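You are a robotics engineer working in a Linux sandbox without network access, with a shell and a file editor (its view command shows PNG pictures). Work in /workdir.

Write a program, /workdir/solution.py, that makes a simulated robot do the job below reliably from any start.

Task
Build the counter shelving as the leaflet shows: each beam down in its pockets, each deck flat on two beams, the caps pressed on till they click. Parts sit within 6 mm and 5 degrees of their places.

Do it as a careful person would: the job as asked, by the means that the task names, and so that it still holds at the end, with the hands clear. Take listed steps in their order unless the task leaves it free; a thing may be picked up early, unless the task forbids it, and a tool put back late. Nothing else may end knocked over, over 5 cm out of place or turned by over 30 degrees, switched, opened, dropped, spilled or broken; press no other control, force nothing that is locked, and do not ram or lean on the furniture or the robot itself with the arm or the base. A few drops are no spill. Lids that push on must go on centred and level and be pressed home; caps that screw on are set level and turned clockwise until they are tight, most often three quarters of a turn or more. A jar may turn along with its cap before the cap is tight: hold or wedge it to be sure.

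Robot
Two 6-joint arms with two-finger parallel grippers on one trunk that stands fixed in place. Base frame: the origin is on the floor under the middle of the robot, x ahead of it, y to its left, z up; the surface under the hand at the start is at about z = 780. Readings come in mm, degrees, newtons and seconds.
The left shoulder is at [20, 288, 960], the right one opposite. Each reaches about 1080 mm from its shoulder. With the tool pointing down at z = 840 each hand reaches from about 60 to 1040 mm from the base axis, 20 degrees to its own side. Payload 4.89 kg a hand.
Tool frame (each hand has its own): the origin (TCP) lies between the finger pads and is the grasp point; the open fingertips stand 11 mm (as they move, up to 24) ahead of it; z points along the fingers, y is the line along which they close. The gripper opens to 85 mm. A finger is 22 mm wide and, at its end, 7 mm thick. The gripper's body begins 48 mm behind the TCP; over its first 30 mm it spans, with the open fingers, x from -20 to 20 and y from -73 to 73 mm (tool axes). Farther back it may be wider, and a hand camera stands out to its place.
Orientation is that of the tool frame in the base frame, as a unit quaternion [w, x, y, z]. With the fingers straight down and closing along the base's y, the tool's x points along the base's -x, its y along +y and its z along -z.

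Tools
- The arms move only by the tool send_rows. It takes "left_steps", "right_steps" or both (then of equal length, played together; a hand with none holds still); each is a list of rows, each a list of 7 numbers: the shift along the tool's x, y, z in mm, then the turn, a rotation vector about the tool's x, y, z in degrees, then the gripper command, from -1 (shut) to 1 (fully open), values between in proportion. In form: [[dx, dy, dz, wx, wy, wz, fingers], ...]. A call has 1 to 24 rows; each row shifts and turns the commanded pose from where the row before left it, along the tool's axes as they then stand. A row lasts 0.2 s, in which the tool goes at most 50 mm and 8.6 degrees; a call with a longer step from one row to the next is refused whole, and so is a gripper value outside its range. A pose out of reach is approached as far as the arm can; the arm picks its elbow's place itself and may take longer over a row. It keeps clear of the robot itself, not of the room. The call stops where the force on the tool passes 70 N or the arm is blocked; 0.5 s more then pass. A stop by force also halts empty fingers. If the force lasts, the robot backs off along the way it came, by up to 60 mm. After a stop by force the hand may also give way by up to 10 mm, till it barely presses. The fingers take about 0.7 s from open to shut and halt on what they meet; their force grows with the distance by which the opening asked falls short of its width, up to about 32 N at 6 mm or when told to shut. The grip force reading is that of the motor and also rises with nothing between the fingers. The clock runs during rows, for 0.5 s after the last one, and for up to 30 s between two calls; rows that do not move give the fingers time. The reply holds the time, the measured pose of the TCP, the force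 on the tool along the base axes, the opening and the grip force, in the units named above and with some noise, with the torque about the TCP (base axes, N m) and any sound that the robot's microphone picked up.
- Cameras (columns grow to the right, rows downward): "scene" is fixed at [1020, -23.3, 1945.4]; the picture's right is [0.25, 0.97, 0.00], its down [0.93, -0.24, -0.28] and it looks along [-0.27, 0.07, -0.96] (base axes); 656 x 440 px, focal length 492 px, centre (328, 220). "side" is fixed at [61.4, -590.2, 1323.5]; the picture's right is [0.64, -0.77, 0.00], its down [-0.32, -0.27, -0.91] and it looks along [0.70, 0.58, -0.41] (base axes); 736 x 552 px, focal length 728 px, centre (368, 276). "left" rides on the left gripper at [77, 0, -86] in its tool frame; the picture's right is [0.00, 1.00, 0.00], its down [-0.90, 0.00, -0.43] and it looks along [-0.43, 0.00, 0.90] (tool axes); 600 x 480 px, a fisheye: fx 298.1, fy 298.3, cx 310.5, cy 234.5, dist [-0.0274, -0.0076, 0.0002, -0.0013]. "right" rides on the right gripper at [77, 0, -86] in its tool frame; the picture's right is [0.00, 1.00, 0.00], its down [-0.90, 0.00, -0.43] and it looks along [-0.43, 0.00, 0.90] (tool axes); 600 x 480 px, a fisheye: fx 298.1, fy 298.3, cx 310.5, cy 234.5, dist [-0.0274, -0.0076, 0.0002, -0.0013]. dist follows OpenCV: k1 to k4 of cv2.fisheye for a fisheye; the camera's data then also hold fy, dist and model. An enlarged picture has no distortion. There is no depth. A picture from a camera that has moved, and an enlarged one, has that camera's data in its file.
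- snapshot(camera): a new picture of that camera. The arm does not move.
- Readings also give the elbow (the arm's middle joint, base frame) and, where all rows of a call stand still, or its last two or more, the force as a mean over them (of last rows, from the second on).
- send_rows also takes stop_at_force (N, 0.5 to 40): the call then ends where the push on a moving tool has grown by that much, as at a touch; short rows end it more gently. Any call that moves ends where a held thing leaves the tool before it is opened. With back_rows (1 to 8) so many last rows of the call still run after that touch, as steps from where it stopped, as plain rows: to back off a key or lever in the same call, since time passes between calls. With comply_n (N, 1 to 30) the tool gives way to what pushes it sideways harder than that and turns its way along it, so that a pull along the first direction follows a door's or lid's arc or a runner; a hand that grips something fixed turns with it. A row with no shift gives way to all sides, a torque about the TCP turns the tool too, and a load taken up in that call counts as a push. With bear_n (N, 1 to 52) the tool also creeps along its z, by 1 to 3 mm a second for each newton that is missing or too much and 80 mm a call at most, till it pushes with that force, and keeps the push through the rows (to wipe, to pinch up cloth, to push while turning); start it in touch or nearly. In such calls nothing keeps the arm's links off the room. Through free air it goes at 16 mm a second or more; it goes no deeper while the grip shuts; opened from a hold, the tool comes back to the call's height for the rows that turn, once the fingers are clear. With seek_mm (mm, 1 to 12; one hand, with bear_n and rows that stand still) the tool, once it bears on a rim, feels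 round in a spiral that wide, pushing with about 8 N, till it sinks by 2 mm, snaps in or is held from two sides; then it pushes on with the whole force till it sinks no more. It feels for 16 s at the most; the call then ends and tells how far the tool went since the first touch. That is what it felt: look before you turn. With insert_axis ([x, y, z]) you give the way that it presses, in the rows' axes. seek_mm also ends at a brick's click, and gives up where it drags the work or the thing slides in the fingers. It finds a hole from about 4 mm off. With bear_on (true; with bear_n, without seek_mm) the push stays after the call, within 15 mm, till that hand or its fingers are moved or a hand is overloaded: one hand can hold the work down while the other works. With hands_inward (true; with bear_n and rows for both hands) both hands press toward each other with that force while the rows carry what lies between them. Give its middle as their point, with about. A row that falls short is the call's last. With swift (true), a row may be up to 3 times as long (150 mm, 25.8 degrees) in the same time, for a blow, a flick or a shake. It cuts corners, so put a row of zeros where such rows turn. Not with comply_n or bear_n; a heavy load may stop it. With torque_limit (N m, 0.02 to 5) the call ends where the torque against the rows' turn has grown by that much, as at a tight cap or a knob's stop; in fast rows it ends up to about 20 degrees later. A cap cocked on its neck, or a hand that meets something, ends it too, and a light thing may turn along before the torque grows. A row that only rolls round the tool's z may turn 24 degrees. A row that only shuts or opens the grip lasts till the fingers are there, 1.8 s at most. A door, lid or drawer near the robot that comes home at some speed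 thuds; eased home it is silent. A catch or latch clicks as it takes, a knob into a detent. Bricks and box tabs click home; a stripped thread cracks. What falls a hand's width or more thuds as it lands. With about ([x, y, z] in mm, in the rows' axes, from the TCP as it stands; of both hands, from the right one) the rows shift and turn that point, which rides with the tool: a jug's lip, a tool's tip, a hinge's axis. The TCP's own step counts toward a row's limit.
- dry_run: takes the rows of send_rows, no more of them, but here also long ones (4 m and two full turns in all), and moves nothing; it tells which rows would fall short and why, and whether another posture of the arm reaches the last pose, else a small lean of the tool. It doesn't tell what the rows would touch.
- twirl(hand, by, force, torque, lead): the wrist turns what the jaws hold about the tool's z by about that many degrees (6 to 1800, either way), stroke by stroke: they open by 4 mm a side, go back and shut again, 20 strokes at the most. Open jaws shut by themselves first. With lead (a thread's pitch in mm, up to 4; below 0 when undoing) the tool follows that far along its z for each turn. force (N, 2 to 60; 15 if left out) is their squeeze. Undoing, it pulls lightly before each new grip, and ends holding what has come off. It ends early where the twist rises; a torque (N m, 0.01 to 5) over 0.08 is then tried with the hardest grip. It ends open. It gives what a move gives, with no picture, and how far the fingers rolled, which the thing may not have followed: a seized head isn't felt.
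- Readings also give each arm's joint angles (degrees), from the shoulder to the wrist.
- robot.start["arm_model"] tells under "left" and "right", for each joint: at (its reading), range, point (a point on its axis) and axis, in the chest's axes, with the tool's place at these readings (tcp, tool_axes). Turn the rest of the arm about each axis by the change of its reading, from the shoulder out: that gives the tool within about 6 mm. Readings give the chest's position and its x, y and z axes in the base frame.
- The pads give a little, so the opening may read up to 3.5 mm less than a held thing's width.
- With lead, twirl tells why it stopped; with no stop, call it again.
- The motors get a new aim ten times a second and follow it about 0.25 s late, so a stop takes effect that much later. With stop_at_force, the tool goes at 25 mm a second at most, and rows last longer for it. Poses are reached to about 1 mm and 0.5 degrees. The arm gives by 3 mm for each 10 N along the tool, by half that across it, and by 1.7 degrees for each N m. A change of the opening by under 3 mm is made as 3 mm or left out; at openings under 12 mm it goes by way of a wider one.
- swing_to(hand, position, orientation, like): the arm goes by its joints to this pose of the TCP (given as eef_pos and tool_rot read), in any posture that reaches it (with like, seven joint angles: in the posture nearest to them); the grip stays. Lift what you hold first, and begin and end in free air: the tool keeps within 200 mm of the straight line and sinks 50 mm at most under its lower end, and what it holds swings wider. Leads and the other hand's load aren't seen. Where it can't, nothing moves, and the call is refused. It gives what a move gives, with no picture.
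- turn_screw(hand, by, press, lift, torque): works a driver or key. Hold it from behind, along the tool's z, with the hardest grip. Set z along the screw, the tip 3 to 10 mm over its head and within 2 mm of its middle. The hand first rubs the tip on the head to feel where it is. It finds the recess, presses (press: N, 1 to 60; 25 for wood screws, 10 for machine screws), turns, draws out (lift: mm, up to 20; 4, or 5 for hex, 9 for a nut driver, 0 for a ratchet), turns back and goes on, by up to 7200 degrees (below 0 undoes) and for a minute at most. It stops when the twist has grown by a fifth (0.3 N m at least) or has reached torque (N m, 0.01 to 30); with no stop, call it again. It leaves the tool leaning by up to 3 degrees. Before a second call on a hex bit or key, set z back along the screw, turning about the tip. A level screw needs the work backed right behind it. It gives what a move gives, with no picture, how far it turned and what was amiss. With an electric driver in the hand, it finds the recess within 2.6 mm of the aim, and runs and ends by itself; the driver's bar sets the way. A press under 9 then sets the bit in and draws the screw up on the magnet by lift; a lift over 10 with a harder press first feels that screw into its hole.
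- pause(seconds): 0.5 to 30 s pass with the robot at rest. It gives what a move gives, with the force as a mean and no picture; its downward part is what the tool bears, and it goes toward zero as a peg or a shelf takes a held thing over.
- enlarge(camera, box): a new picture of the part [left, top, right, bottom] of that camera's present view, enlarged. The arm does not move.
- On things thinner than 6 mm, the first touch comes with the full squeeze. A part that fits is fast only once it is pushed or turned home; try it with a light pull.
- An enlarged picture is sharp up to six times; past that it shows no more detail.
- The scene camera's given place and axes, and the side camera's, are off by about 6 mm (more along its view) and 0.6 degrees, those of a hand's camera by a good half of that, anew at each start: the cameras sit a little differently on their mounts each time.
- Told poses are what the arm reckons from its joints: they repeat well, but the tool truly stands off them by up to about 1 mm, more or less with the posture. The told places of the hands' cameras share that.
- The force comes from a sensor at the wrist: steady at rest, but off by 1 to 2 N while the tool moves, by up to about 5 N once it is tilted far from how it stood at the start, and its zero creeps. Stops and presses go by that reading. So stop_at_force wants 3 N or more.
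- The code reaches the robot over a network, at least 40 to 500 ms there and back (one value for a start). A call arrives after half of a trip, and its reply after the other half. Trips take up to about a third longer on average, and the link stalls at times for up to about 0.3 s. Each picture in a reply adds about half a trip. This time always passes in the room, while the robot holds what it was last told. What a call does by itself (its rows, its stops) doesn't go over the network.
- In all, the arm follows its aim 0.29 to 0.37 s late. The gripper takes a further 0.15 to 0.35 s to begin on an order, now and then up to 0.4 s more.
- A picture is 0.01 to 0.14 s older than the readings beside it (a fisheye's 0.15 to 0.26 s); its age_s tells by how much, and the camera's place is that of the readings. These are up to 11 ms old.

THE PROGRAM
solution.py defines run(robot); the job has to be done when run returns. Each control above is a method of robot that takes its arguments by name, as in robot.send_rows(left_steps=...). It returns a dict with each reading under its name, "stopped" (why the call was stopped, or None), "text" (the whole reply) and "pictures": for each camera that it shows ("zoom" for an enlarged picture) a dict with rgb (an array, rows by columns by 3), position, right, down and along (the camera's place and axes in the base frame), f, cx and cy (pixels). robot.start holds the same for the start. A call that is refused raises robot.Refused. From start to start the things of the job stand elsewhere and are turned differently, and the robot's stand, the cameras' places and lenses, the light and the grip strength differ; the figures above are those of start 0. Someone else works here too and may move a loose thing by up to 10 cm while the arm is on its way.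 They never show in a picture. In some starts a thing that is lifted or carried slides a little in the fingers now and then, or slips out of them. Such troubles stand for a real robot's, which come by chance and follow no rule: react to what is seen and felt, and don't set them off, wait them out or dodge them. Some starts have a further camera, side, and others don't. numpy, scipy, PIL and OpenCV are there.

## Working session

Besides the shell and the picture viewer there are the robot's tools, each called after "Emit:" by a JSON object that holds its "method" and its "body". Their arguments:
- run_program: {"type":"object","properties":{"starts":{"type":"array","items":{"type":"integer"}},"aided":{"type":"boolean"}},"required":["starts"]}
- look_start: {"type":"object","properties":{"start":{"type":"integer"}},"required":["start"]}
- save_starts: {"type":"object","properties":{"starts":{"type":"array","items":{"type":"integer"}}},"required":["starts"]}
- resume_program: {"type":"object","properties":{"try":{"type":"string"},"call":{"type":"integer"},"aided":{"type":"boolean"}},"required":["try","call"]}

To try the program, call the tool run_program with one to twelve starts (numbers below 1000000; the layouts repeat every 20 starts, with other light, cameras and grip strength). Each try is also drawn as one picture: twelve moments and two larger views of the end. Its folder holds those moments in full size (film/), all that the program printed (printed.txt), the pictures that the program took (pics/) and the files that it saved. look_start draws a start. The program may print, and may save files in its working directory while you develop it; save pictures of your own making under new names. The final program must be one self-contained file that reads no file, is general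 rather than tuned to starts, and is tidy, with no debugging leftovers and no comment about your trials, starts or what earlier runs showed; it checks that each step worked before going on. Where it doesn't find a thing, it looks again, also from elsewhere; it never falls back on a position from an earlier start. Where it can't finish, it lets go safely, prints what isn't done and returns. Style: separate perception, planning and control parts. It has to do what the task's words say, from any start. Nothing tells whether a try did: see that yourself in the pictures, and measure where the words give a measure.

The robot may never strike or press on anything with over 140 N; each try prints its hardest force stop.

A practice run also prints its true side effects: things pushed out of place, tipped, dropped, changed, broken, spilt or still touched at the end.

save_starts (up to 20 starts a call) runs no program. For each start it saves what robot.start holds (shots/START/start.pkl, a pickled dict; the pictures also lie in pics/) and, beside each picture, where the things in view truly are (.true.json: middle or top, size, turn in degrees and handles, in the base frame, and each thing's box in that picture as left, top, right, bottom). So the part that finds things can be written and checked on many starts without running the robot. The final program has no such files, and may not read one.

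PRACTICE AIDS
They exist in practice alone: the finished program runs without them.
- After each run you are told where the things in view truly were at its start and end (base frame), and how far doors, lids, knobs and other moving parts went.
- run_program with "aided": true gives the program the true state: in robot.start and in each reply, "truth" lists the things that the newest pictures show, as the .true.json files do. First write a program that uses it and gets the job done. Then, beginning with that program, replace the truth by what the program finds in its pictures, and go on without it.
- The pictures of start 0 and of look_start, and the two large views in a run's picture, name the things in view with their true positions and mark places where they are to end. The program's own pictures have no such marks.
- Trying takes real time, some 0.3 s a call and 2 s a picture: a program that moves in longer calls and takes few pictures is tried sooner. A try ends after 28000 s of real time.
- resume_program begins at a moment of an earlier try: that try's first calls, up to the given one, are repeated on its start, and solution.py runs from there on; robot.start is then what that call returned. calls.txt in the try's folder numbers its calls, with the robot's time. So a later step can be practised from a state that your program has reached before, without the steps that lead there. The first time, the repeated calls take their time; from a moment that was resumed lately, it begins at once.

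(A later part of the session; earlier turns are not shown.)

```bash
cd /workdir && cat src/d_camera.py src/e_fit.py
```

```text
# ---------------------------------------------------------------- perception: pictures

class Camera:
    """A camera's lens, and the correction to its told place."""

    def __init__(self, picture):
        self.f = np.array([picture["f"], picture.get("fy", picture["f"])])
        self.centre = np.array([picture["cx"], picture["cy"]])
        self.dist = picture["dist"] if picture.get("model") == "fisheye" else None
        self.size = np.array(picture["rgb"].shape[1::-1])
        self.correction = np.eye(4)
        self.table_tone = None

    def pixels(self, points):
        """Where points in the camera's frame fall in its plain picture."""
        if self.dist is None:
            return self.centre + self.f * points[:, :2] / np.maximum(points[:, 2:], 1e-3)
        off = np.maximum(np.linalg.norm(points[:, :2], axis=1), 1e-9)
        angle = np.minimum(np.arctan2(off, points[:, 2]), 1.2)
        bent = angle * (1 + sum(k * angle ** (2 * i + 2) for i, k in enumerate(self.dist)))
        return self.centre + self.f * points[:, :2] * (bent / off)[:, None]

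    def crop(self, points, least=100):
        """The box to enlarge so as to show these points."""
        uv = self.pixels(points)
        low, high = np.clip(uv.min(0) - 6, 0, self.size), np.clip(uv.max(0) + 6, 0, self.size)
        half = np.maximum(high - low, least) / 2
        middle = np.clip((low + high) / 2, half, self.size - half)
        return [int(v) for v in (*(middle - half), *(middle + half))]


def camera_pose(picture):
    axes = np.column_stack([picture["right"], picture["down"], picture["along"]])
    return pose(picture["position"], Rotation.from_matrix(axes).as_matrix())


class View:
    """An enlarged (pinhole) picture, with the parts of the robot that stood in its way."""

    def __init__(self, picture, camera, blockers=(), opening=None):
        self.rgb, self.camera, self.blockers, self.opening = picture["rgb"], camera, list(blockers), opening
        self.f, self.centre = picture["f"], np.array([picture["cx"], picture["cy"]]) - 0.5
        self.told = camera_pose(picture)
        self.size = np.array(self.rgb.shape[1::-1])
        self.layers = {}

    @property
    def T(self):
        return self.told @ self.camera.correction

    @property
    def eye(self):
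        return self.T[:3, 3]

    @property
    def tool(self):
        return self.told @ inv(CAMERA_MOUNT)

    def blurred(self, blur):
        if blur not in self.layers:
            self.layers[blur] = cv2.GaussianBlur(self.rgb.astype(np.float32), (0, 0), blur) + 10
        return self.layers[blur]

    def project(self, points):
        """Pixels and depths of points in the base frame."""
        local = apply(inv(self.T), points)
        depth = np.maximum(local[..., 2], 1e-3)
        return self.centre + self.f * local[..., :2] / depth[..., None], depth

    def contains(self, uv, border=3):
        return np.all((uv >= border) & (uv < self.size - border), axis=-1)

    def local_rays(self, uv):
        rays = np.column_stack([(np.asarray(uv) - self.centre) / self.f, np.ones(len(uv))])
        return rays / np.linalg.norm(rays, axis=1, keepdims=True)

    def rays(self, uv):
        return self.local_rays(uv) @ self.T[:3, :3].T

    def on_level(self, uv, z):
        rays = self.rays(uv)
        return self.eye + rays * ((z - self.eye[2]) / np.minimum(rays[:, 2:], -1e-3))

    def depths(self, things, coarse=4):
        """Depth at which each pixel meets one of the things."""
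        grid = np.stack(np.meshgrid(*(np.arange(coarse / 2, n, coarse) for n in self.size)), -1)
        rays = np.dstack([(grid - self.centre) / self.f, np.ones(grid.shape[:2])]) @ self.T[:3, :3].T
        depths = np.minimum(Solids(things).entry(self.eye, rays.reshape(-1, 3)), 1e5).astype(np.float32)
        depths = cv2.erode(depths.reshape(grid.shape[:2]), np.ones((2, 2), np.uint8))
        return cv2.resize(depths, tuple(self.size), interpolation=cv2.INTER_NEAREST)

    def covered(self, things):
        """Mask of the pixels that show these things."""
        mask = np.zeros(self.rgb.shape[:2], np.uint8)
        for thing in things:
            for solid in thing.shape.solids:
                corners = apply(thing.T, solid)
                corners = (corners[:, None] + np.linspace(0, 0.5, 4)[:, None, None, None]
                           * (corners[None] - corners[:, None])).reshape(-1, 3)
                uv, depth = self.project(corners)
                if (depth > 12).sum() > 3:
                    hull = cv2.convexHull(np.clip(uv[depth > 12], -5000, 5000).round().astype(np.int32))
                    cv2.fillConvexPoly(mask, hull, 1)
        return mask


def sample(image, uv):
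    """Image values at sub-pixel places, in an array of any shape."""
    flat = np.asarray(uv, np.float32).reshape(-1, 2)
    padded = np.vstack([flat, np.zeros((-len(flat) % 512, 2), np.float32)]).reshape(-1, 512, 2)
    values = cv2.remap(image, padded, None, cv2.INTER_LINEAR, borderMode=cv2.BORDER_REPLICATE)
    return values.reshape(-1, *image.shape[2:])[:len(flat)].reshape(*uv.shape[:-1], *image.shape[2:])


# ---------------------------------------------------------------- perception: fitting shapes to edges

class Sighting:
    """The edge points of a thing that one view should show, matched to the edges in its picture."""

    def __init__(self, view, thing, hiders):
        self.view = view
        edges, R = thing.shape.edges, thing.T[:3, :3]
        points = apply(thing.T, edges[:, :3])
        uv, depth = view.project(points)
        sight = (view.eye - points) @ R
        sight /= np.linalg.norm(sight, axis=1, keepdims=True)
        one, two = (sight * edges[:, 6:9]).sum(1), (sight * edges[:, 9:12]).sum(1)
        shown = np.where(edges[:, 18] > 0, one * two < 0, np.minimum(one, two) > np.where(one == two, 0.25, 0)) & view.contains(uv, 4) & (depth > 25)
        shown &= (edges[:, 19] == 0) | (edges[:, 19] * one * view.f / depth > 3)
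        shown &= np.abs((sight * edges[:, 3:6]).sum(1)) < 0.96
        shown[shown] = ~hiders.hide(view.eye, points[shown])
        self.edges = edges[shown]

    def match(self, T, reach):
        """Looks up to reach (mm) across each edge. Sets the offsets (mm), their weights and their gradients."""
        view, edges, R = self.view, self.edges, T[:3, :3]
        self.points = apply(T, edges[:, :3])
        uv, depth = view.project(self.points)
        along = view.project(self.points + edges[:, 3:6] @ R.T)[0] - uv
        outward = view.project(self.points + edges[:, 12:15] @ R.T)[0] - uv
        along /= np.maximum(np.linalg.norm(along, axis=1, keepdims=True), 1e-9)
        normal = along[:, ::-1] * (1, -1)
        normal *= np.where((normal * outward).sum(1) < 0, -1, 1)[:, None]
        self.pixel = float(np.median(depth)) / view.f
        span = max(reach / self.pixel, 2.0)
        step = max(span / 10, 0.7)
        offsets = np.arange(-math.ceil(span / step) - 2, math.ceil(span / step) + 3) * step
        places = uv[:, None] + offsets[:, None] * normal[:, None]
        image = view.blurred(0.7 if step < 1.2 else 1.5)
        sideways = along[:, None] * min(1.2 / self.pixel, 4.0)
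        profile = sum(sample(image, places + k * sideways) for k in (-1, 0, 1))
        profile = np.log(profile) if span > 5 else profile / profile.mean(1, keepdims=True)
        change = profile[:, :-2] - profile[:, 2:]
        contrast = edges[:, None, 15:18]
        response = np.where(contrast.any(2), (change * contrast).sum(2), np.abs(change).mean(2))
        peak = (response[:, 1:-1] >= response[:, :-2]) & (response[:, 1:-1] > response[:, 2:])
        strength = np.maximum(response[:, 1:-1], 0) * peak
        strength = strength ** 2 / (strength ** 2 + 0.06 ** 2) * strength ** 0.3
        best = np.argmax(strength * (1 - 0.5 * (offsets[2:-2] / offsets[-1]) ** 2), axis=1)
        rows = np.arange(len(best))
        before, top, after = (response[rows, best + k] for k in range(3))
        fraction = np.clip(0.5 * (before - after) / np.minimum(before - 2 * top + after, -1e-9), -0.5, 0.5)
        self.weight = peak[rows, best] * np.maximum(top, 0) ** 2 / (top ** 2 + 0.06 ** 2)
        self.offset = (offsets[best + 2] + fraction * step) * depth / view.f
        slope = -((uv - view.centre) * normal).sum(1, keepdims=True) / view.f
        self.gradient = np.hstack([normal, slope]) @ view.T[:3, :3].T

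    def jacobian(self, centre):
        """Change of the offsets with a shift (mm) of the thing and a turn (degrees) about the centre."""
        return np.hstack([self.gradient, np.cross(self.points - centre, self.gradient) * (math.pi / 180)])


def sightings_of(thing, views, others):
    points = apply(thing.T, thing.shape.edges[::3, :3])
    found = [Sighting(view, thing, Solids([thing, *others, *view.blockers])) for view in views
             if view.contains(view.project(points)[0]).any()]
    return [s for s in found if len(s.edges) >= 4]


FREE = np.array([30.0, 30.0, 30.0, 20.0, 20.0, 20.0])


def fit(thing, views, others=(), reaches=(6, 3, 1.5, 1), slack=FREE):
    """Moves a thing till its edges lie on those in the views.

    slack tells how far it may shift (mm) along and turn (degrees) about its own axes. The result's
    score is the share of its visible edge points that were found; its support is their number."""
    T, sightings = thing.T, []
    for stage, reach in enumerate(reaches):
        if stage % 2 == 0:
            sightings = sightings_of(Thing(thing.shape, T), views, others)
        if not sightings:
            return Thing(thing.shape, thing.T, 0.0)
        for s in sightings:
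            s.match(T, reach)
        J = np.vstack([s.jacobian(T[:3, 3]) for s in sightings])
        J = np.hstack([J[:, :3] @ T[:3, :3], J[:, 3:] @ T[:3, :3]])
        offset, weight = (np.concatenate([getattr(s, name) for s in sightings]) for name in ("offset", "weight"))
        noise = np.concatenate([np.full(len(s.offset), math.hypot(0.25, 0.6 * s.pixel)) for s in sightings])
        back = inv(T) @ thing.T
        pull, step = np.r_[back[:3, 3], turn_of(back[:3, :3])] / slack ** 2, np.zeros(6)
        for scale in np.geomspace(max(reach, 1.0), max(reach / 4, 0.4), 5):
            w = weight / (1 + ((offset - J @ step) / np.maximum(scale, noise)) ** 2) ** 2 / (3 * noise) ** 2
            step = np.linalg.solve((J.T * w) @ J + np.diag(slack ** -2.0), (J.T * w) @ offset + pull)
        T = T @ pose(step[:3], rot_vec(step[3:]))
    found = weight * np.exp(-0.5 * ((offset - J @ step) / (1.8 * noise)) ** 2)
    return Thing(thing.shape, T, float(found.sum() / (len(found) + 3)), float(found.sum()))


def slid(thing, views, others, axis, shifts):
    """The shift along one of its axes at which most of a thing's cross edges are met, and their number."""
    counts = np.zeros(len(shifts))
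    for s in sightings_of(thing, views, others):
        edges = s.edges[np.abs(s.edges[:, 3:6] @ axis) < 0.8]
        if len(edges):
            s.edges = np.tile(edges, (len(shifts), 1))
            s.edges[:, :3] += np.repeat(shifts, len(edges))[:, None] * axis
            s.match(thing.T, 2.0)
            counts += (s.weight * np.exp(-0.5 * (s.offset / 1.5) ** 2)).reshape(len(shifts), -1).sum(1) - 0.3 * len(edges)
    return counts.max(), Thing(thing.shape, thing.T @ pose(shifts[counts.argmax()] * axis))


def best_fit(guesses, views, others=(), reaches=(6, 3, 1.5, 1), slack=FREE):
    return max((fit(guess, views, others, reaches, slack) for guess in guesses), key=lambda thing: thing.score)


# ---------------------------------------------------------------- perception: camera calibration

def ray_gaps(eye_a, rays_a, eye_b, rays_b):
    """How far two rays pass each other, and their lengths to that place."""
    across, base = np.cross(rays_a, rays_b), eye_b - eye_a
    square = np.maximum((across ** 2).sum(1), 1e-9)
    lengths = [(np.cross(base, rays) * across).sum(1) / square for rays in (rays_b, rays_a)]
    return (base * across).sum(1) / np.sqrt(square), *lengths


def feature_pairs(views):
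    """Pixels that show the same spot in two views."""
    sift, matcher, features, pairs = cv2.SIFT_create(1200, contrastThreshold=0.015), cv2.BFMatcher(), [], []
    for view in views:
        clear = 1 - cv2.dilate(view.covered(view.blockers), np.ones((15, 15), np.uint8))
        points, marks = sift.detectAndCompute(cv2.cvtColor(view.rgb, cv2.COLOR_RGB2GRAY), clear)
        features.append((np.array([p.pt for p in points]) - 0.25, marks))
    for (a, (uv_a, marks_a)), (b, (uv_b, marks_b)) in itertools.combinations(zip(views, features), 2):
        if min(len(uv_a), len(uv_b)) < 10 or np.linalg.norm(a.eye - b.eye) < 60:
            continue
        good = [(m.queryIdx, m.trainIdx) for m, n in matcher.knnMatch(marks_a, marks_b, k=2) if m.distance < 0.75 * n.distance]
        if len(good) >= 8:
            at_a, at_b = uv_a[[i for i, _ in good]], uv_b[[j for _, j in good]]
            miss, *lengths = ray_gaps(a.eye, a.rays(at_a), b.eye, b.rays(at_b))
            keep = np.flatnonzero((np.abs(miss) < 20) & (np.min(lengths, 0) > 120) & (np.max(lengths, 0) < 800))
            keep = keep[::1 + len(keep) // 60]
            if len(keep) >= 6:
                pairs.append((a, at_a[keep], b, at_b[keep]))
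    return pairs


def finger_offset(views):
    """Where the TCP lies in the frame of the camera that took these views, all with the hand wide open."""
    steady = copy.copy(views[0])
    steady.rgb, steady.told = np.mean([view.rgb for view in views], 0), CAMERA_MOUNT
    steady.layers, steady.blockers = {}, []
    shape = finger_shape()
    guesses = [Thing(shape, pose(shift)) for shift in itertools.product((-5, 0, 5), (-4, 0, 4), (-6, 0, 6))]
    fingers = best_fit(guesses, [steady], reaches=(4, 3, 2, 1, 0.6), slack=np.array([8, 8, 8, 0.02, 0.02, 0.02]))
    if fingers.score < 0.5:
        raise Trouble("a hand's camera doesn't show its fingers")
    return apply(inv(steady.T), fingers.at - 7 * Z)


def calibrate(views):
    """Corrects the cameras' told places, so that the views agree with each other and with the fingers."""
    cameras = list(dict.fromkeys(view.camera for view in views))
    seen = [finger_offset([view for view in views if view.camera is camera]) for camera in cameras]
    told, pairs = apply(inv(CAMERA_MOUNT), -7 * Z), feature_pairs(views)

    def misses(turns):
        for camera, turn, offset in zip(cameras, turns.reshape(-1, 3), seen):
            camera.correction = pose(told - rot_vec(turn) @ offset, rot_vec(turn))
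        terms = [turns * 1.5]
        for a, at_a, b, at_b in pairs:
            miss, length_a, length_b = ray_gaps(a.eye, a.rays(at_a), b.eye, b.rays(at_b))
            terms.append(miss * 900 / np.clip(length_a + length_b, 500, 2000))
        return np.concatenate(terms)

    turns = np.full(3 * len(cameras), 1e-3)
    for scale in (3.0, 1.0, 0.6):
        turns = optimize.least_squares(misses, turns, loss="cauchy", f_scale=scale, max_nfev=20).x
    misses(turns)
```

```bash
cd /workdir && cat src/f_find.py src/g_paths.py
```

```text
# ---------------------------------------------------------------- perception: finding things

TABLE_Z, FARTHEST, BENCH_EDGE = 780.0, 1150.0, -92.0
BENCH = np.array([(520.0, -800.0, TABLE_Z), (1270.0, 800.0, TABLE_Z)])


def ramp(values, low, high):
    return np.clip((values - low) / (high - low), 0, 1)


# How well a pixel fits each surface, from its lightness, redness and blueness against the table's.
COLOURS = {
    "post": lambda light, red, blue: ramp(-light, 0.7, 1.15) * ramp(blue - red, 0.12, 0.27),
    "beam": lambda light, red, blue: ramp(-red, 0.26, 0.4),
    "cap": lambda light, red, blue: ramp(red, 0.32, 0.46),
    "deck": lambda light, red, blue: ramp(light, -0.1, 0.2) * ramp(blue, 0.04, 0.1) * ramp(red, -0.2, -0.12),
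    "mat": lambda light, red, blue: ramp(blue - red, 0.14, 0.22) * ramp(-light, -0.05, 0.1),
    "table": lambda light, red, blue: ramp(red - blue, -0.19, -0.13) * ramp(-red, -0.13, -0.09) * ramp(light, -1.9, -1.6),
}


def tone_of(colours):
    logs = np.log(colours)
    return np.stack([logs.mean(-1), logs[..., 0] - logs[..., 1], logs[..., 2] - logs[..., 1]], -1)


def grid_of(low, high, step):
    return np.stack(np.meshgrid(*(np.arange(a, b + 1e-6, s) for a, b, s in zip(low, high, step)), indexing="ij"), -1)


def bench_tones(view):
    uv = view.project(grid_of(*BENCH, (12, 12, 1)).reshape(-1, 3))[0]
    uv = uv[view.contains(uv)]
    return tone_of(sample(view.blurred(1.5), uv)) if len(uv) else np.zeros((0, 3))


def learn_table_tone(views):
    """Finds each camera's colour of the table: the commonest among the warm ones on the bench."""
    for camera in {view.camera for view in views}:
        tones = np.vstack([bench_tones(view) for view in views if view.camera is camera])
        tones = tones[tones[:, 1] - tones[:, 2] > np.median(tones[:, 1] - tones[:, 2])]
        tone = np.median(tones, 0)
        for width in (0.08, 0.05, 0.04):
            tone = np.median(tones[np.abs(tones - tone)[:, 1:].max(1) < width], 0)
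        camera.table_tone = tone


def colour_map(view, name):
    if name in view.layers:
        return view.layers[name]
    if "tones" not in view.layers:
        table = view.camera.table_tone.copy()
        tones = bench_tones(view)
        bare = tones[np.abs(tones - table)[:, 1:].max(1) < 0.04, 0]
        if len(bare) > 30:
            table[0] = np.clip(np.percentile(bare, 70), table[0] - 0.3, table[0] + 0.3)
        view.layers["tones"] = (tone_of(view.blurred(0.7)) - table).astype(np.float32)
    fitting = COLOURS[name](*view.layers["tones"].transpose(2, 0, 1))
    if name == "post":
        keyhole = int(9 * view.f / max(view.eye[2] - TABLE_Z - 30, 100)) | 1
        fitting = cv2.morphologyEx(fitting, cv2.MORPH_CLOSE, cv2.getStructuringElement(cv2.MORPH_ELLIPSE, (keyhole + 2,) * 2))
    view.layers[name] = fitting
    return view.layers[name]


class Evidence:
    """For each cell of a space, the share of the views that show a colour there, and their number."""

    def __init__(self, views, colour, low, high, step, hiders=()):
        self.low, self.step = np.array(low, float), np.array(step, float)
        self.cells = grid_of(low, high, step).astype(np.float32)
        total, self.count = np.zeros((2, *self.cells.shape[:3]), np.float32)
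        for view in views:
            uv, depth = view.project(self.cells)
            inside = view.contains(uv) & (depth > 40)
            if inside.any():
                limit = np.where(cv2.dilate(view.covered(view.blockers), np.ones((7, 7), np.uint8)), 0, view.depths(hiders))
                column, row = uv[inside].round().astype(int).T
                seen = depth[inside] < limit[row, column] - 1
                total[inside] += colour_map(view, colour)[row, column] * seen
                self.count[inside] += seen
        self.share = total / np.maximum(self.count, 1)

    def keep_thin(self, width):
        size = int(width / self.step[0]) | 1
        self.share -= ndimage.grey_opening(self.share, (size, size, 1))

    def scan(self, inside, outside, rotations, heights, least):
        """Yields the poses at which a template fits, best first. What a pose explains is not used again."""
        votes = ((self.share - 0.3) * np.minimum(self.count / 2, 1)).astype(np.float32)
        points = np.vstack([inside, outside])
        weights = np.r_[np.full(len(inside), 1 / len(inside)), np.full(len(outside), -1 / max(len(outside), 1))]
        pad = int(np.linalg.norm(points, axis=1).max() / self.step[0]) + 2
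        votes = np.pad(votes.transpose(2, 0, 1), ((1, 1), (2 * pad, 2 * pad), (2 * pad, 2 * pad)))
        shown = np.argwhere(votes.max(0) > 0.25)
        if not len(shown):
            return
        (i0, j0), (i1, j1) = np.maximum(shown.min(0) - pad // 2, 2 * pad), shown.max(0) + pad // 2
        options = list(itertools.product(rotations, heights))
        shifts = np.array([np.round((points @ R.T + (z - self.low[2]) * Z) / self.step) for R, z in options], int)
        shifts[..., 2] = np.clip(shifts[..., 2] + 1, 0, len(votes) - 1)
        best, which = np.full((i1 - i0, j1 - j0), -np.inf, np.float32), np.zeros((i1 - i0, j1 - j0), int)
        for n, shift in enumerate(shifts):
            score = np.zeros_like(best)
            for (i, j, k), weight in zip(shift, weights):
                cv2.scaleAdd(votes[k, i0 + i:i1 + i, j0 + j:j1 + j], weight, score, score)
            which[score > best] = n
            best = np.maximum(best, score)
        rows, columns = np.nonzero(best > least)
        cells = shifts[which[rows, columns]] + np.column_stack([rows + i0, columns + j0, 0 * rows])[:, None]
        while len(cells):
            scores = votes[cells[..., 2], cells[..., 0], cells[..., 1]] @ weights
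            n = int(np.argmax(scores))
            if scores[n] < least:
                return
            R, z = options[which[rows[n], columns[n]]]
            yield pose((*(self.low[:2] + (np.array([rows[n] + i0, columns[n] + j0]) - 2 * pad) * self.step[:2]), z), R)
            for i, j, k in cells[n, :len(inside)]:
                near = votes[max(k - 4, 0):k + 5, i - 3:i + 4, j - 3:j + 4]
                near[:] = np.minimum(near, 0)


def turns(first, last, step, then=np.eye(3)):
    return [rot(Z, angle) @ then for angle in np.arange(first, last + 1e-6, step)]


def sheet(x, y, step, R=np.eye(3)):
    return grid_of((x[0], y[0], 0), (x[1], y[1], 0), (step, step, 1)).reshape(-1, 3) @ R.T


def frame(half_x, half_y, step):
    points = sheet((-half_x, half_x), (-half_y, half_y), step)
    return points[(np.abs(points[:, :2]) > (half_x - step / 2, half_y - step / 2)).any(1)]


NOTHING = np.zeros((0, 3))
LEVEL = np.array([30.0, 30.0, 10.0, 0.02, 0.02, 10.0])


def first_fitting(poses, shape, views, others, reaches, slack, least, tries=4):
    found = (fit(Thing(shape, T), views, others, reaches, slack) for T in itertools.islice(poses, tries))
    return next((thing for thing in found if thing.score > least), None)


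def find_stand(views):
    """The leaflet's stand, upright or toppled onto its back."""
    evidence = Evidence(views, "deck", BENCH[0] + 5 * Z, BENCH[1] + 290 * Z, (10, 10, 10))
    panel = sheet((20, 280), (-190, 190), 63.3, STAND_FOLD)
    beside = np.vstack([sheet((20, 280), (y, y), 32, STAND_FOLD) for y in (-232, 232)] + [sheet((325, 325), (-190, 190), 63, STAND_FOLD)])
    plate, beside_plate = sheet((15, 175), (-190, 190), 53.3), np.vstack([sheet((15, 175), (y, y), 20) for y in (-232, 232)])
    guesses = [*itertools.islice(evidence.scan(panel, beside, turns(-30, 30, 3), [TABLE_Z + 4], 0.1), 1),
               *itertools.islice(evidence.scan(np.vstack([plate, panel[:21]]), beside_plate, turns(-30, 30, 3, rot(Y, 87)),
                                               [TABLE_Z + 195], 0.1), 1)]
    guesses = [Thing(STAND, shifted(T, back * X)) for T in guesses for back in (-30, -15, 0, 15)]
    stand = best_fit(guesses, views, reaches=(20, 15, 8, 4, 2)) if guesses else None
    return stand if stand and stand.score > 0.35 else None


def find_tray(views, hiders):
    top = TABLE_Z + MAT_THICKNESS
    evidence = Evidence(views, "mat", BENCH[0] + 8 * Z, BENCH[1] + 8 * Z, (5, 5, 5), hiders)
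    inside = np.vstack([sheet((-50, 265), (y, y), 35) for y in (-428, -230, 230, 428)] + [sheet((x, x), (-420, 420), 60) for x in (-52, 76)])
    outside = np.vstack([sheet((-50, 265), (y, y), 35) for y in (-453, 453)] + [sheet((-75, -75), (-420, 420), 60)]
                        + [sheet((290, 290), (y, y + 180), 45) for y in (-420, 240)])
    return first_fitting(evidence.scan(inside, outside, turns(-20, 20, 1), [top], 0.2), TRAY, views, hiders, (8, 5, 3, 1.5), LEVEL, 0.25)


def find_base(views, others, near):
    """The base plate with its sockets, looked for outward from a pose."""
    shifts = sorted(sheet((-100, 100), (-100, 100), 12.5), key=np.linalg.norm)
    poses = (near @ pose(shift, rot(Z, angle)) for shift in shifts for angle in (0, -6, 6))
    return first_fitting(poses, BASE, views, others, (8, 5, 3, 1.5, 1), LEVEL, 0.42, None)


def rod(axis, half_length, step):
    return np.linspace(-half_length, half_length, 1 + round(2 * half_length / step))[:, None] * axis


LYING_POST = np.column_stack([Y, Z, X])


def part_places(shape, views, hiders, low, high):
    """Yields rough poses of such parts between two corners, likeliest first."""
    heights = np.arange(low[2] + 7, high[2] + 1, 7.0)
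    evidence = Evidence(views, shape.kind, (*low[:2], low[2] + 7), (*high[:2], high[2] + 14), (4, 4, 7), hiders)
    evidence.keep_thin(24 if shape is DECK else 56)
    if shape is POST:
        tall = Evidence(views, shape.kind, (*low[:2], low[2] + 40), (*high[:2], low[2] + 240), (4, 4, 25), hiders)
        tall.keep_thin(56)
        yield from (shifted(T, -11 * Z) for T in tall.scan(rod(Z, 87.5, 25), NOTHING, [np.eye(3)], [low[2] + 140], 0.35))
        slants = [R for slope in (0, -6, 6, -13, 13) for R in turns(0, 177, 3, rot(Y, slope) @ LYING_POST)]
        yield from evidence.scan(rod(Z, 120, 10), NOTHING, slants, heights[:-1], 0.07)
    elif shape is BEAM:
        slants = [R for slope in (0, -7, 7) for R in turns(0, 177, 3, rot(Y, slope))]
        yield from evidence.scan(rod(X, 92, 9), NOTHING, slants, heights[:-1], 0.15)
    elif shape is DECK:
        yield from (shifted(T, -28 * Z) for T in evidence.scan(rod(Y, 32, 6), NOTHING, turns(0, 176, 4), heights[2:], 0.15))
    else:
        yield from evidence.scan(grid_of((-6, -6, -4), (6, 6, 4), (6, 6, 8)).reshape(-1, 3), NOTHING, [np.eye(3)], heights[:-1], 0.25)


def fit_part(shape, T, views, others):
    """Fits a part from a rough pose, trying each way up that it may lie."""
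    if shape is POST:
        bars = [fit(Thing(BAR, T @ pose(rotation=rot(Z, roll))), views, others, (10, 6, 3, 1.5)) for roll in (0, 45, 90, 135)]
        bars.sort(key=lambda bar: -bar.score)
        rolls = [bars[0].T, bars[1].T, bars[0].T @ pose(rotation=rot(Z, 90))]
        tries = [slid(Thing(POST, T @ pose(rotation=rot(Y, flip))), views, others, Z, np.arange(-54, 55, 2.0))
                 for T in rolls for flip in (0, 180)]
        guesses = [thing for _, thing in sorted(tries, key=lambda pair: -pair[0])[:3]]
        return best_fit(guesses, views, others, (4, 3, 1.5, 1))
    if shape is BEAM:
        beam = best_fit([Thing(BEAM, T @ pose(rotation=rot(X, roll))) for roll in (0, 45, 90, 135)], views, others, (7, 4, 2))
        tries = [slid(Thing(BEAM, beam.T @ pose(rotation=rot(X, flip))), views, others, X, np.arange(-40, 41, 2.0)) for flip in (0, 180)]
        return best_fit([thing for _, thing in tries], views, others, (3, 1.5, 1))
    if shape is DECK:
        return best_fit([Thing(DECK, shifted(T, up * Z)) for up in (-6, 0, 6)], views, others, (7, 4, 2, 1))
    lyings = [R for lying in (np.eye(3), rot(X, 90), rot(Y, 90)) for R in turns(0, 150, 30, lying)]
    return best_fit([Thing(CAP, pose(T[:3, 3], R)) for R in lyings], views, others, (7, 4, 2, 1))


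def colour_share(thing, views, others):
    """How much of a thing's visible body has its colour, where no other part of its kind accounts for that."""
    body = thing.shape.spheres[thing.shape.coloured, :3]
    points, shares = apply(thing.T, body[::1 + len(body) // 40]), []
    alike = Solids([other for other in others if other.shape is thing.shape])
    for view in views:
        uv = view.project(points)[0]
        shown = view.contains(uv)
        if shown.any():
            shown &= ~Solids([*others, *view.blockers]).hide(view.eye, points) & np.isinf(alike.entry(view.eye, points - view.eye, -3))
            shares.extend(sample(colour_map(view, thing.shape.kind), uv[shown]) if shown.any() else ())
    return float(np.sum(shares) / (len(shares) + 2))


def merit(part, views, others):
    """Rates a fitted part by its edges and colour; zero where it can't lie."""
    if part.support < 20 or part.at[0] > FARTHEST or part.corners()[:, 2].min() < TABLE_Z - 9:
        return 0.0
    if any(other.shape is TRAY and apply(inv(other.T), part.at)[0] < BENCH_EDGE - 8 for other in others):
        return 0.0
    spheres = part.spheres()
    if np.mean(Solids(others).gaps(spheres) < -0.5 * spheres[:, 3] - 1) > 0.3:
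        return 0.0
    return part.score * min(1.0, colour_share(part, views, others) + 0.25)


LEAST_MERIT = 0.36


def find_parts(shape, views, known, wanted, low=BENCH[0], high=BENCH[1] + 63 * Z):
    """Up to wanted parts of a shape that aren't among the known things, best first."""
    hiders = [thing for thing in known if thing.shape is STAND]
    places = part_places(shape, views, hiders, low, np.minimum(high, (FARTHEST + 100, 1e4, 1e4)))
    found, doubtful = [], []
    for T in itertools.islice((T for T in itertools.islice(places, 60) if T[0, 3] < FARTHEST), 2 * wanted + 5):
        part = fit_part(shape, T, views, known + found)
        part.merit = merit(part, views, known + found)
        (found if part.merit > 0.55 else doubtful).append(part)
        if len(found) == wanted:
            return found
    while doubtful and len(found) < wanted:
        part = max(doubtful, key=lambda part: merit(part, views, known + found))
        doubtful.remove(part)
        part = fit_part(shape, part.T, views, known + found)
        part.merit = merit(part, views, known + found)
        if part.merit < LEAST_MERIT:
            break
        found.append(part)
    return found


class Clutter:
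    """Everything else on the bench, as the space that no view shows to be empty."""

    STEP, LOW, HIGH = 8.0, np.array([480.0, -900.0, TABLE_Z + 8]), np.array([1400.0, 900.0, TABLE_Z + 360])

    def __init__(self, views, known, tray):
        cells = grid_of(self.LOW, self.HIGH, [self.STEP] * 3).astype(np.float32)
        empty, full = np.zeros((2, *cells.shape[:3]), np.int8)
        for view in views:
            uv, depth = view.project(cells)
            inside = view.contains(uv) & (depth > 40)
            column, row = uv[inside].round().astype(int).T
            pixels = grid_of((0, 0), view.size - 1, (1, 1)).transpose(1, 0, 2)
            ground = apply(inv(tray.T), view.on_level(pixels.reshape(-1, 2), TABLE_Z))[:, 0].reshape(pixels.shape[:2])
            limit = view.depths(known)
            bare = (cv2.blur(colour_map(view, "table"), (5, 5)) > 0.6) | (ground < BENCH_EDGE + 10) | (limit < 1e4)
            limit[cv2.dilate(view.covered(view.blockers), np.ones((13, 13), np.uint8)) > 0] = 0
            seen = depth[inside] < limit[row, column]
            empty[inside] += seen & bare[row, column]
            full[inside] += seen & ~bare[row, column]
        local = apply(inv(tray.T), cells)
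        beyond = (cells[..., 0] > FARTHEST) | (np.abs(local[..., 1]) > 700) & (local[..., 0] > BENCH_EDGE)
        taken = np.where(empty + full > 0, full > 2 * empty, beyond) & ((local[..., 0] > 280) | (np.abs(local[..., 1]) > 445))
        taken &= np.cumsum(empty > 1 + full, axis=2) < 2
        taken = ndimage.binary_opening(taken, np.ones((2, 2, 2))) & (local[..., 0] > BENCH_EDGE)
        self.heights = self.LOW[2] + self.STEP * np.max(taken * np.arange(1, taken.shape[2] + 1), axis=2) - self.STEP
        self.distance = (ndimage.distance_transform_edt(~taken) * self.STEP - self.STEP / 2).astype(np.float32)

    def clearance(self, spheres):
        index = (spheres[:, :3] - self.LOW) / self.STEP
        cell = np.clip(index.round().astype(int), 0, np.array(self.distance.shape) - 1)
        outside = np.linalg.norm(index - cell, axis=1) * self.STEP
        return float((np.hypot(self.distance[tuple(cell.T)], np.maximum(outside - self.STEP, 0)) - spheres[:, 3]).min())


# ---------------------------------------------------------------- planning: free space and paths

def strung(a, b, radius, count):
    return np.column_stack([np.linspace(a, b, count), np.full(count, radius)])


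def link_spheres(joints):
    """Spheres round the upper arm and forearm, and round the wrist."""
    base, elbow, wrist, flange, n, k = joints
    limbs = [strung(base + 138 * n, elbow + 138 * n, 58, 8), strung(elbow, elbow + 138 * n, 60, 3),
             strung(elbow + 7 * n, wrist + 7 * n, 44, 9)]
    hub = flange - 100 * k
    return np.vstack(limbs), np.vstack([strung(wrist - 14 * n, hub, 43, 5), strung(hub - 12 * k, flange + 8 * k, 42, 4)])


class Space:
    """The room that one arm has among things and the other arm, with a load in its hand or without."""

    def __init__(self, kinematics, solids, other_arm, opening, load=None):
        self.kinematics, self.solids, self.other_arm = kinematics, solids, other_arm
        self.hand = hand_spheres(int(round(opening)))
        self.load = None if load is None else load.spheres()

    def hand_room(self, T, enough=30.0):
        return self.solids.clearance(moved(T, self.hand), enough)

    def load_room(self, T, enough=30.0):
        return enough if self.load is None else self.solids.clearance(moved(T, self.load), enough)

    def arm_room(self, q, enough=30.0):
        """Clearance of the links from things, and of the whole arm from the robot."""
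        T, joints = self.kinematics.chain(q)
        limbs, wrist = link_spheres(joints)
        room = min(self.solids.clearance(limbs[8:], enough + 5), self.solids.clearance(wrist, enough + 5)) - 5
        front = moved(T, self.hand[::3] if self.load is None else np.vstack([self.hand[::3], self.load[::3]]))
        room = min(room, sphere_gap(front, limbs) - 5)
        return min(room, sphere_gap(np.vstack([front, limbs, wrist]), self.other_arm) - 8)

    def room(self, q, enough=30.0):
        T = self.kinematics.forward(q)
        return min(self.hand_room(T, enough), self.load_room(T, enough), self.arm_room(q, enough))

    def posture(self, T):
        """Joint angles for a tool pose, with the wrist on the side that all paths keep to."""
        return next((q for q in self.kinematics.inverse(T) if q[4] > 14), None)

    def line(self, A, B, step=8.0):
        """Postures along a straight move of the tool, or None if the arm can't follow it."""
        distance, angle = gap(A, B)
        postures = []
        for t in np.linspace(0, 1, 2 + int(max(distance, 4 * angle) / step)):
            q = self.posture(blend(A, B, t))
            if q is None or postures and np.abs(q - postures[-1]).max() > 25:
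                return None
            postures.append(q)
        return postures

    def free(self, a, b, need):
        """Whether the joints can go straight from a to b; steps as far as the clearance allows."""
        length = max(sweep(a, b), 1e-6)
        done = 0.0
        while done < length:
            room = self.room(a + (b - a) * done / length, 60.0)
            if room < need:
                return False
            done += max(room - need / 2, 5.0) * 1.3
        return True

    def path(self, start, goal, need=12.0):
        """Postures that lead from start to goal, or None."""
        need = max(min(need, self.room(start) - 1, self.room(goal) - 1), -1.0)
        if self.free(start, goal, need):
            return [start, goal]
        for height in (60, 130, 220):
            points = [start, self.raised(start, height), self.raised(goal, height), goal]
            if all(self.free(a, b, need) for a, b in zip(points, points[1:])):
                return self.shortened(points, need)
        points = self.explore(start, goal, need)
        return points and self.shortened(points, need)

    def raised(self, q, height):
        T = self.kinematics.forward(q)
        inward = unit((self.kinematics.base * self.kinematics.flip - T[:3, 3]) * (1, 1, 0))
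        options = (self.posture(shifted(T, height * Z + back * inward)) for back in (0, 40, 100, 180))
        return next((p for p in options if p is not None and p[2] > 20), q)

    def explore(self, start, goal, need, rounds=700):
        """Grows a tree from each end until they meet."""
        trees, rng = [([start], [-1]), ([goal], [-1])], np.random.default_rng(0)
        low = np.maximum(np.minimum(start, goal) - (30, 35, 35, 50, 45, 60), self.kinematics.LOW)
        high = np.minimum(np.maximum(start, goal) + (30, 15, 45, 50, 45, 60), self.kinematics.HIGH)
        low[4] = max(low[4], 16)

        def grow(tree, target, reach):
            nodes, parents = tree
            nearest = int(np.argmin(sweep(np.array(nodes), target)))
            q = nodes[nearest] + (target - nodes[nearest]) * min(1, reach / max(sweep(nodes[nearest], target), 1e-6))
            if self.room(q) < need or not self.free(nodes[nearest], q, need):
                return False
            nodes.append(q)
            parents.append(nearest)
            return True

        def branch(tree):
            chain, i = [], len(tree[0]) - 1
            while i >= 0:
                chain.append(tree[0][i])
                i = tree[1][i]
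            return chain

        for turn in range(rounds):
            one, other = trees[turn % 2], trees[1 - turn % 2]
            if grow(one, rng.uniform(low, high), rng.choice((40, 150))) and grow(other, one[0][-1], 1e6):
                return branch(trees[0])[::-1] + branch(trees[1])[1:]
        return None

    def shortened(self, points, need):
        for _ in range(2):
            points = [p for a, b in zip(points, points[1:]) for p in (a, (a + b) / 2)] + points[-1:]
            kept, i = [points[0]], 0
            while i < len(points) - 1:
                i = next(j for j in range(len(points) - 1, i, -1) if j == i + 1 or self.free(points[i], points[j], need))
                kept.append(points[i])
            points = kept[::-1]
        return points


def sweep(a, b):
    """About how far (mm) the hand and its load move between two postures."""
    d = np.radians(b - a)
    pitch = d[..., 1] + d[..., 2] - d[..., 3]
    return np.sqrt((850 * d[..., 0]) ** 2 + (430 * d[..., 1]) ** 2 + (400 * (d[..., 1] + d[..., 2])) ** 2
                   + (330 * pitch) ** 2 + (300 * d[..., 4]) ** 2 + (160 * d[..., 5]) ** 2)


def sphere_gap(a, b):
    return float((spatial.distance.cdist(a[:, :3], b[:, :3]) - a[:, 3:] - b[:, 3]).min())
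```

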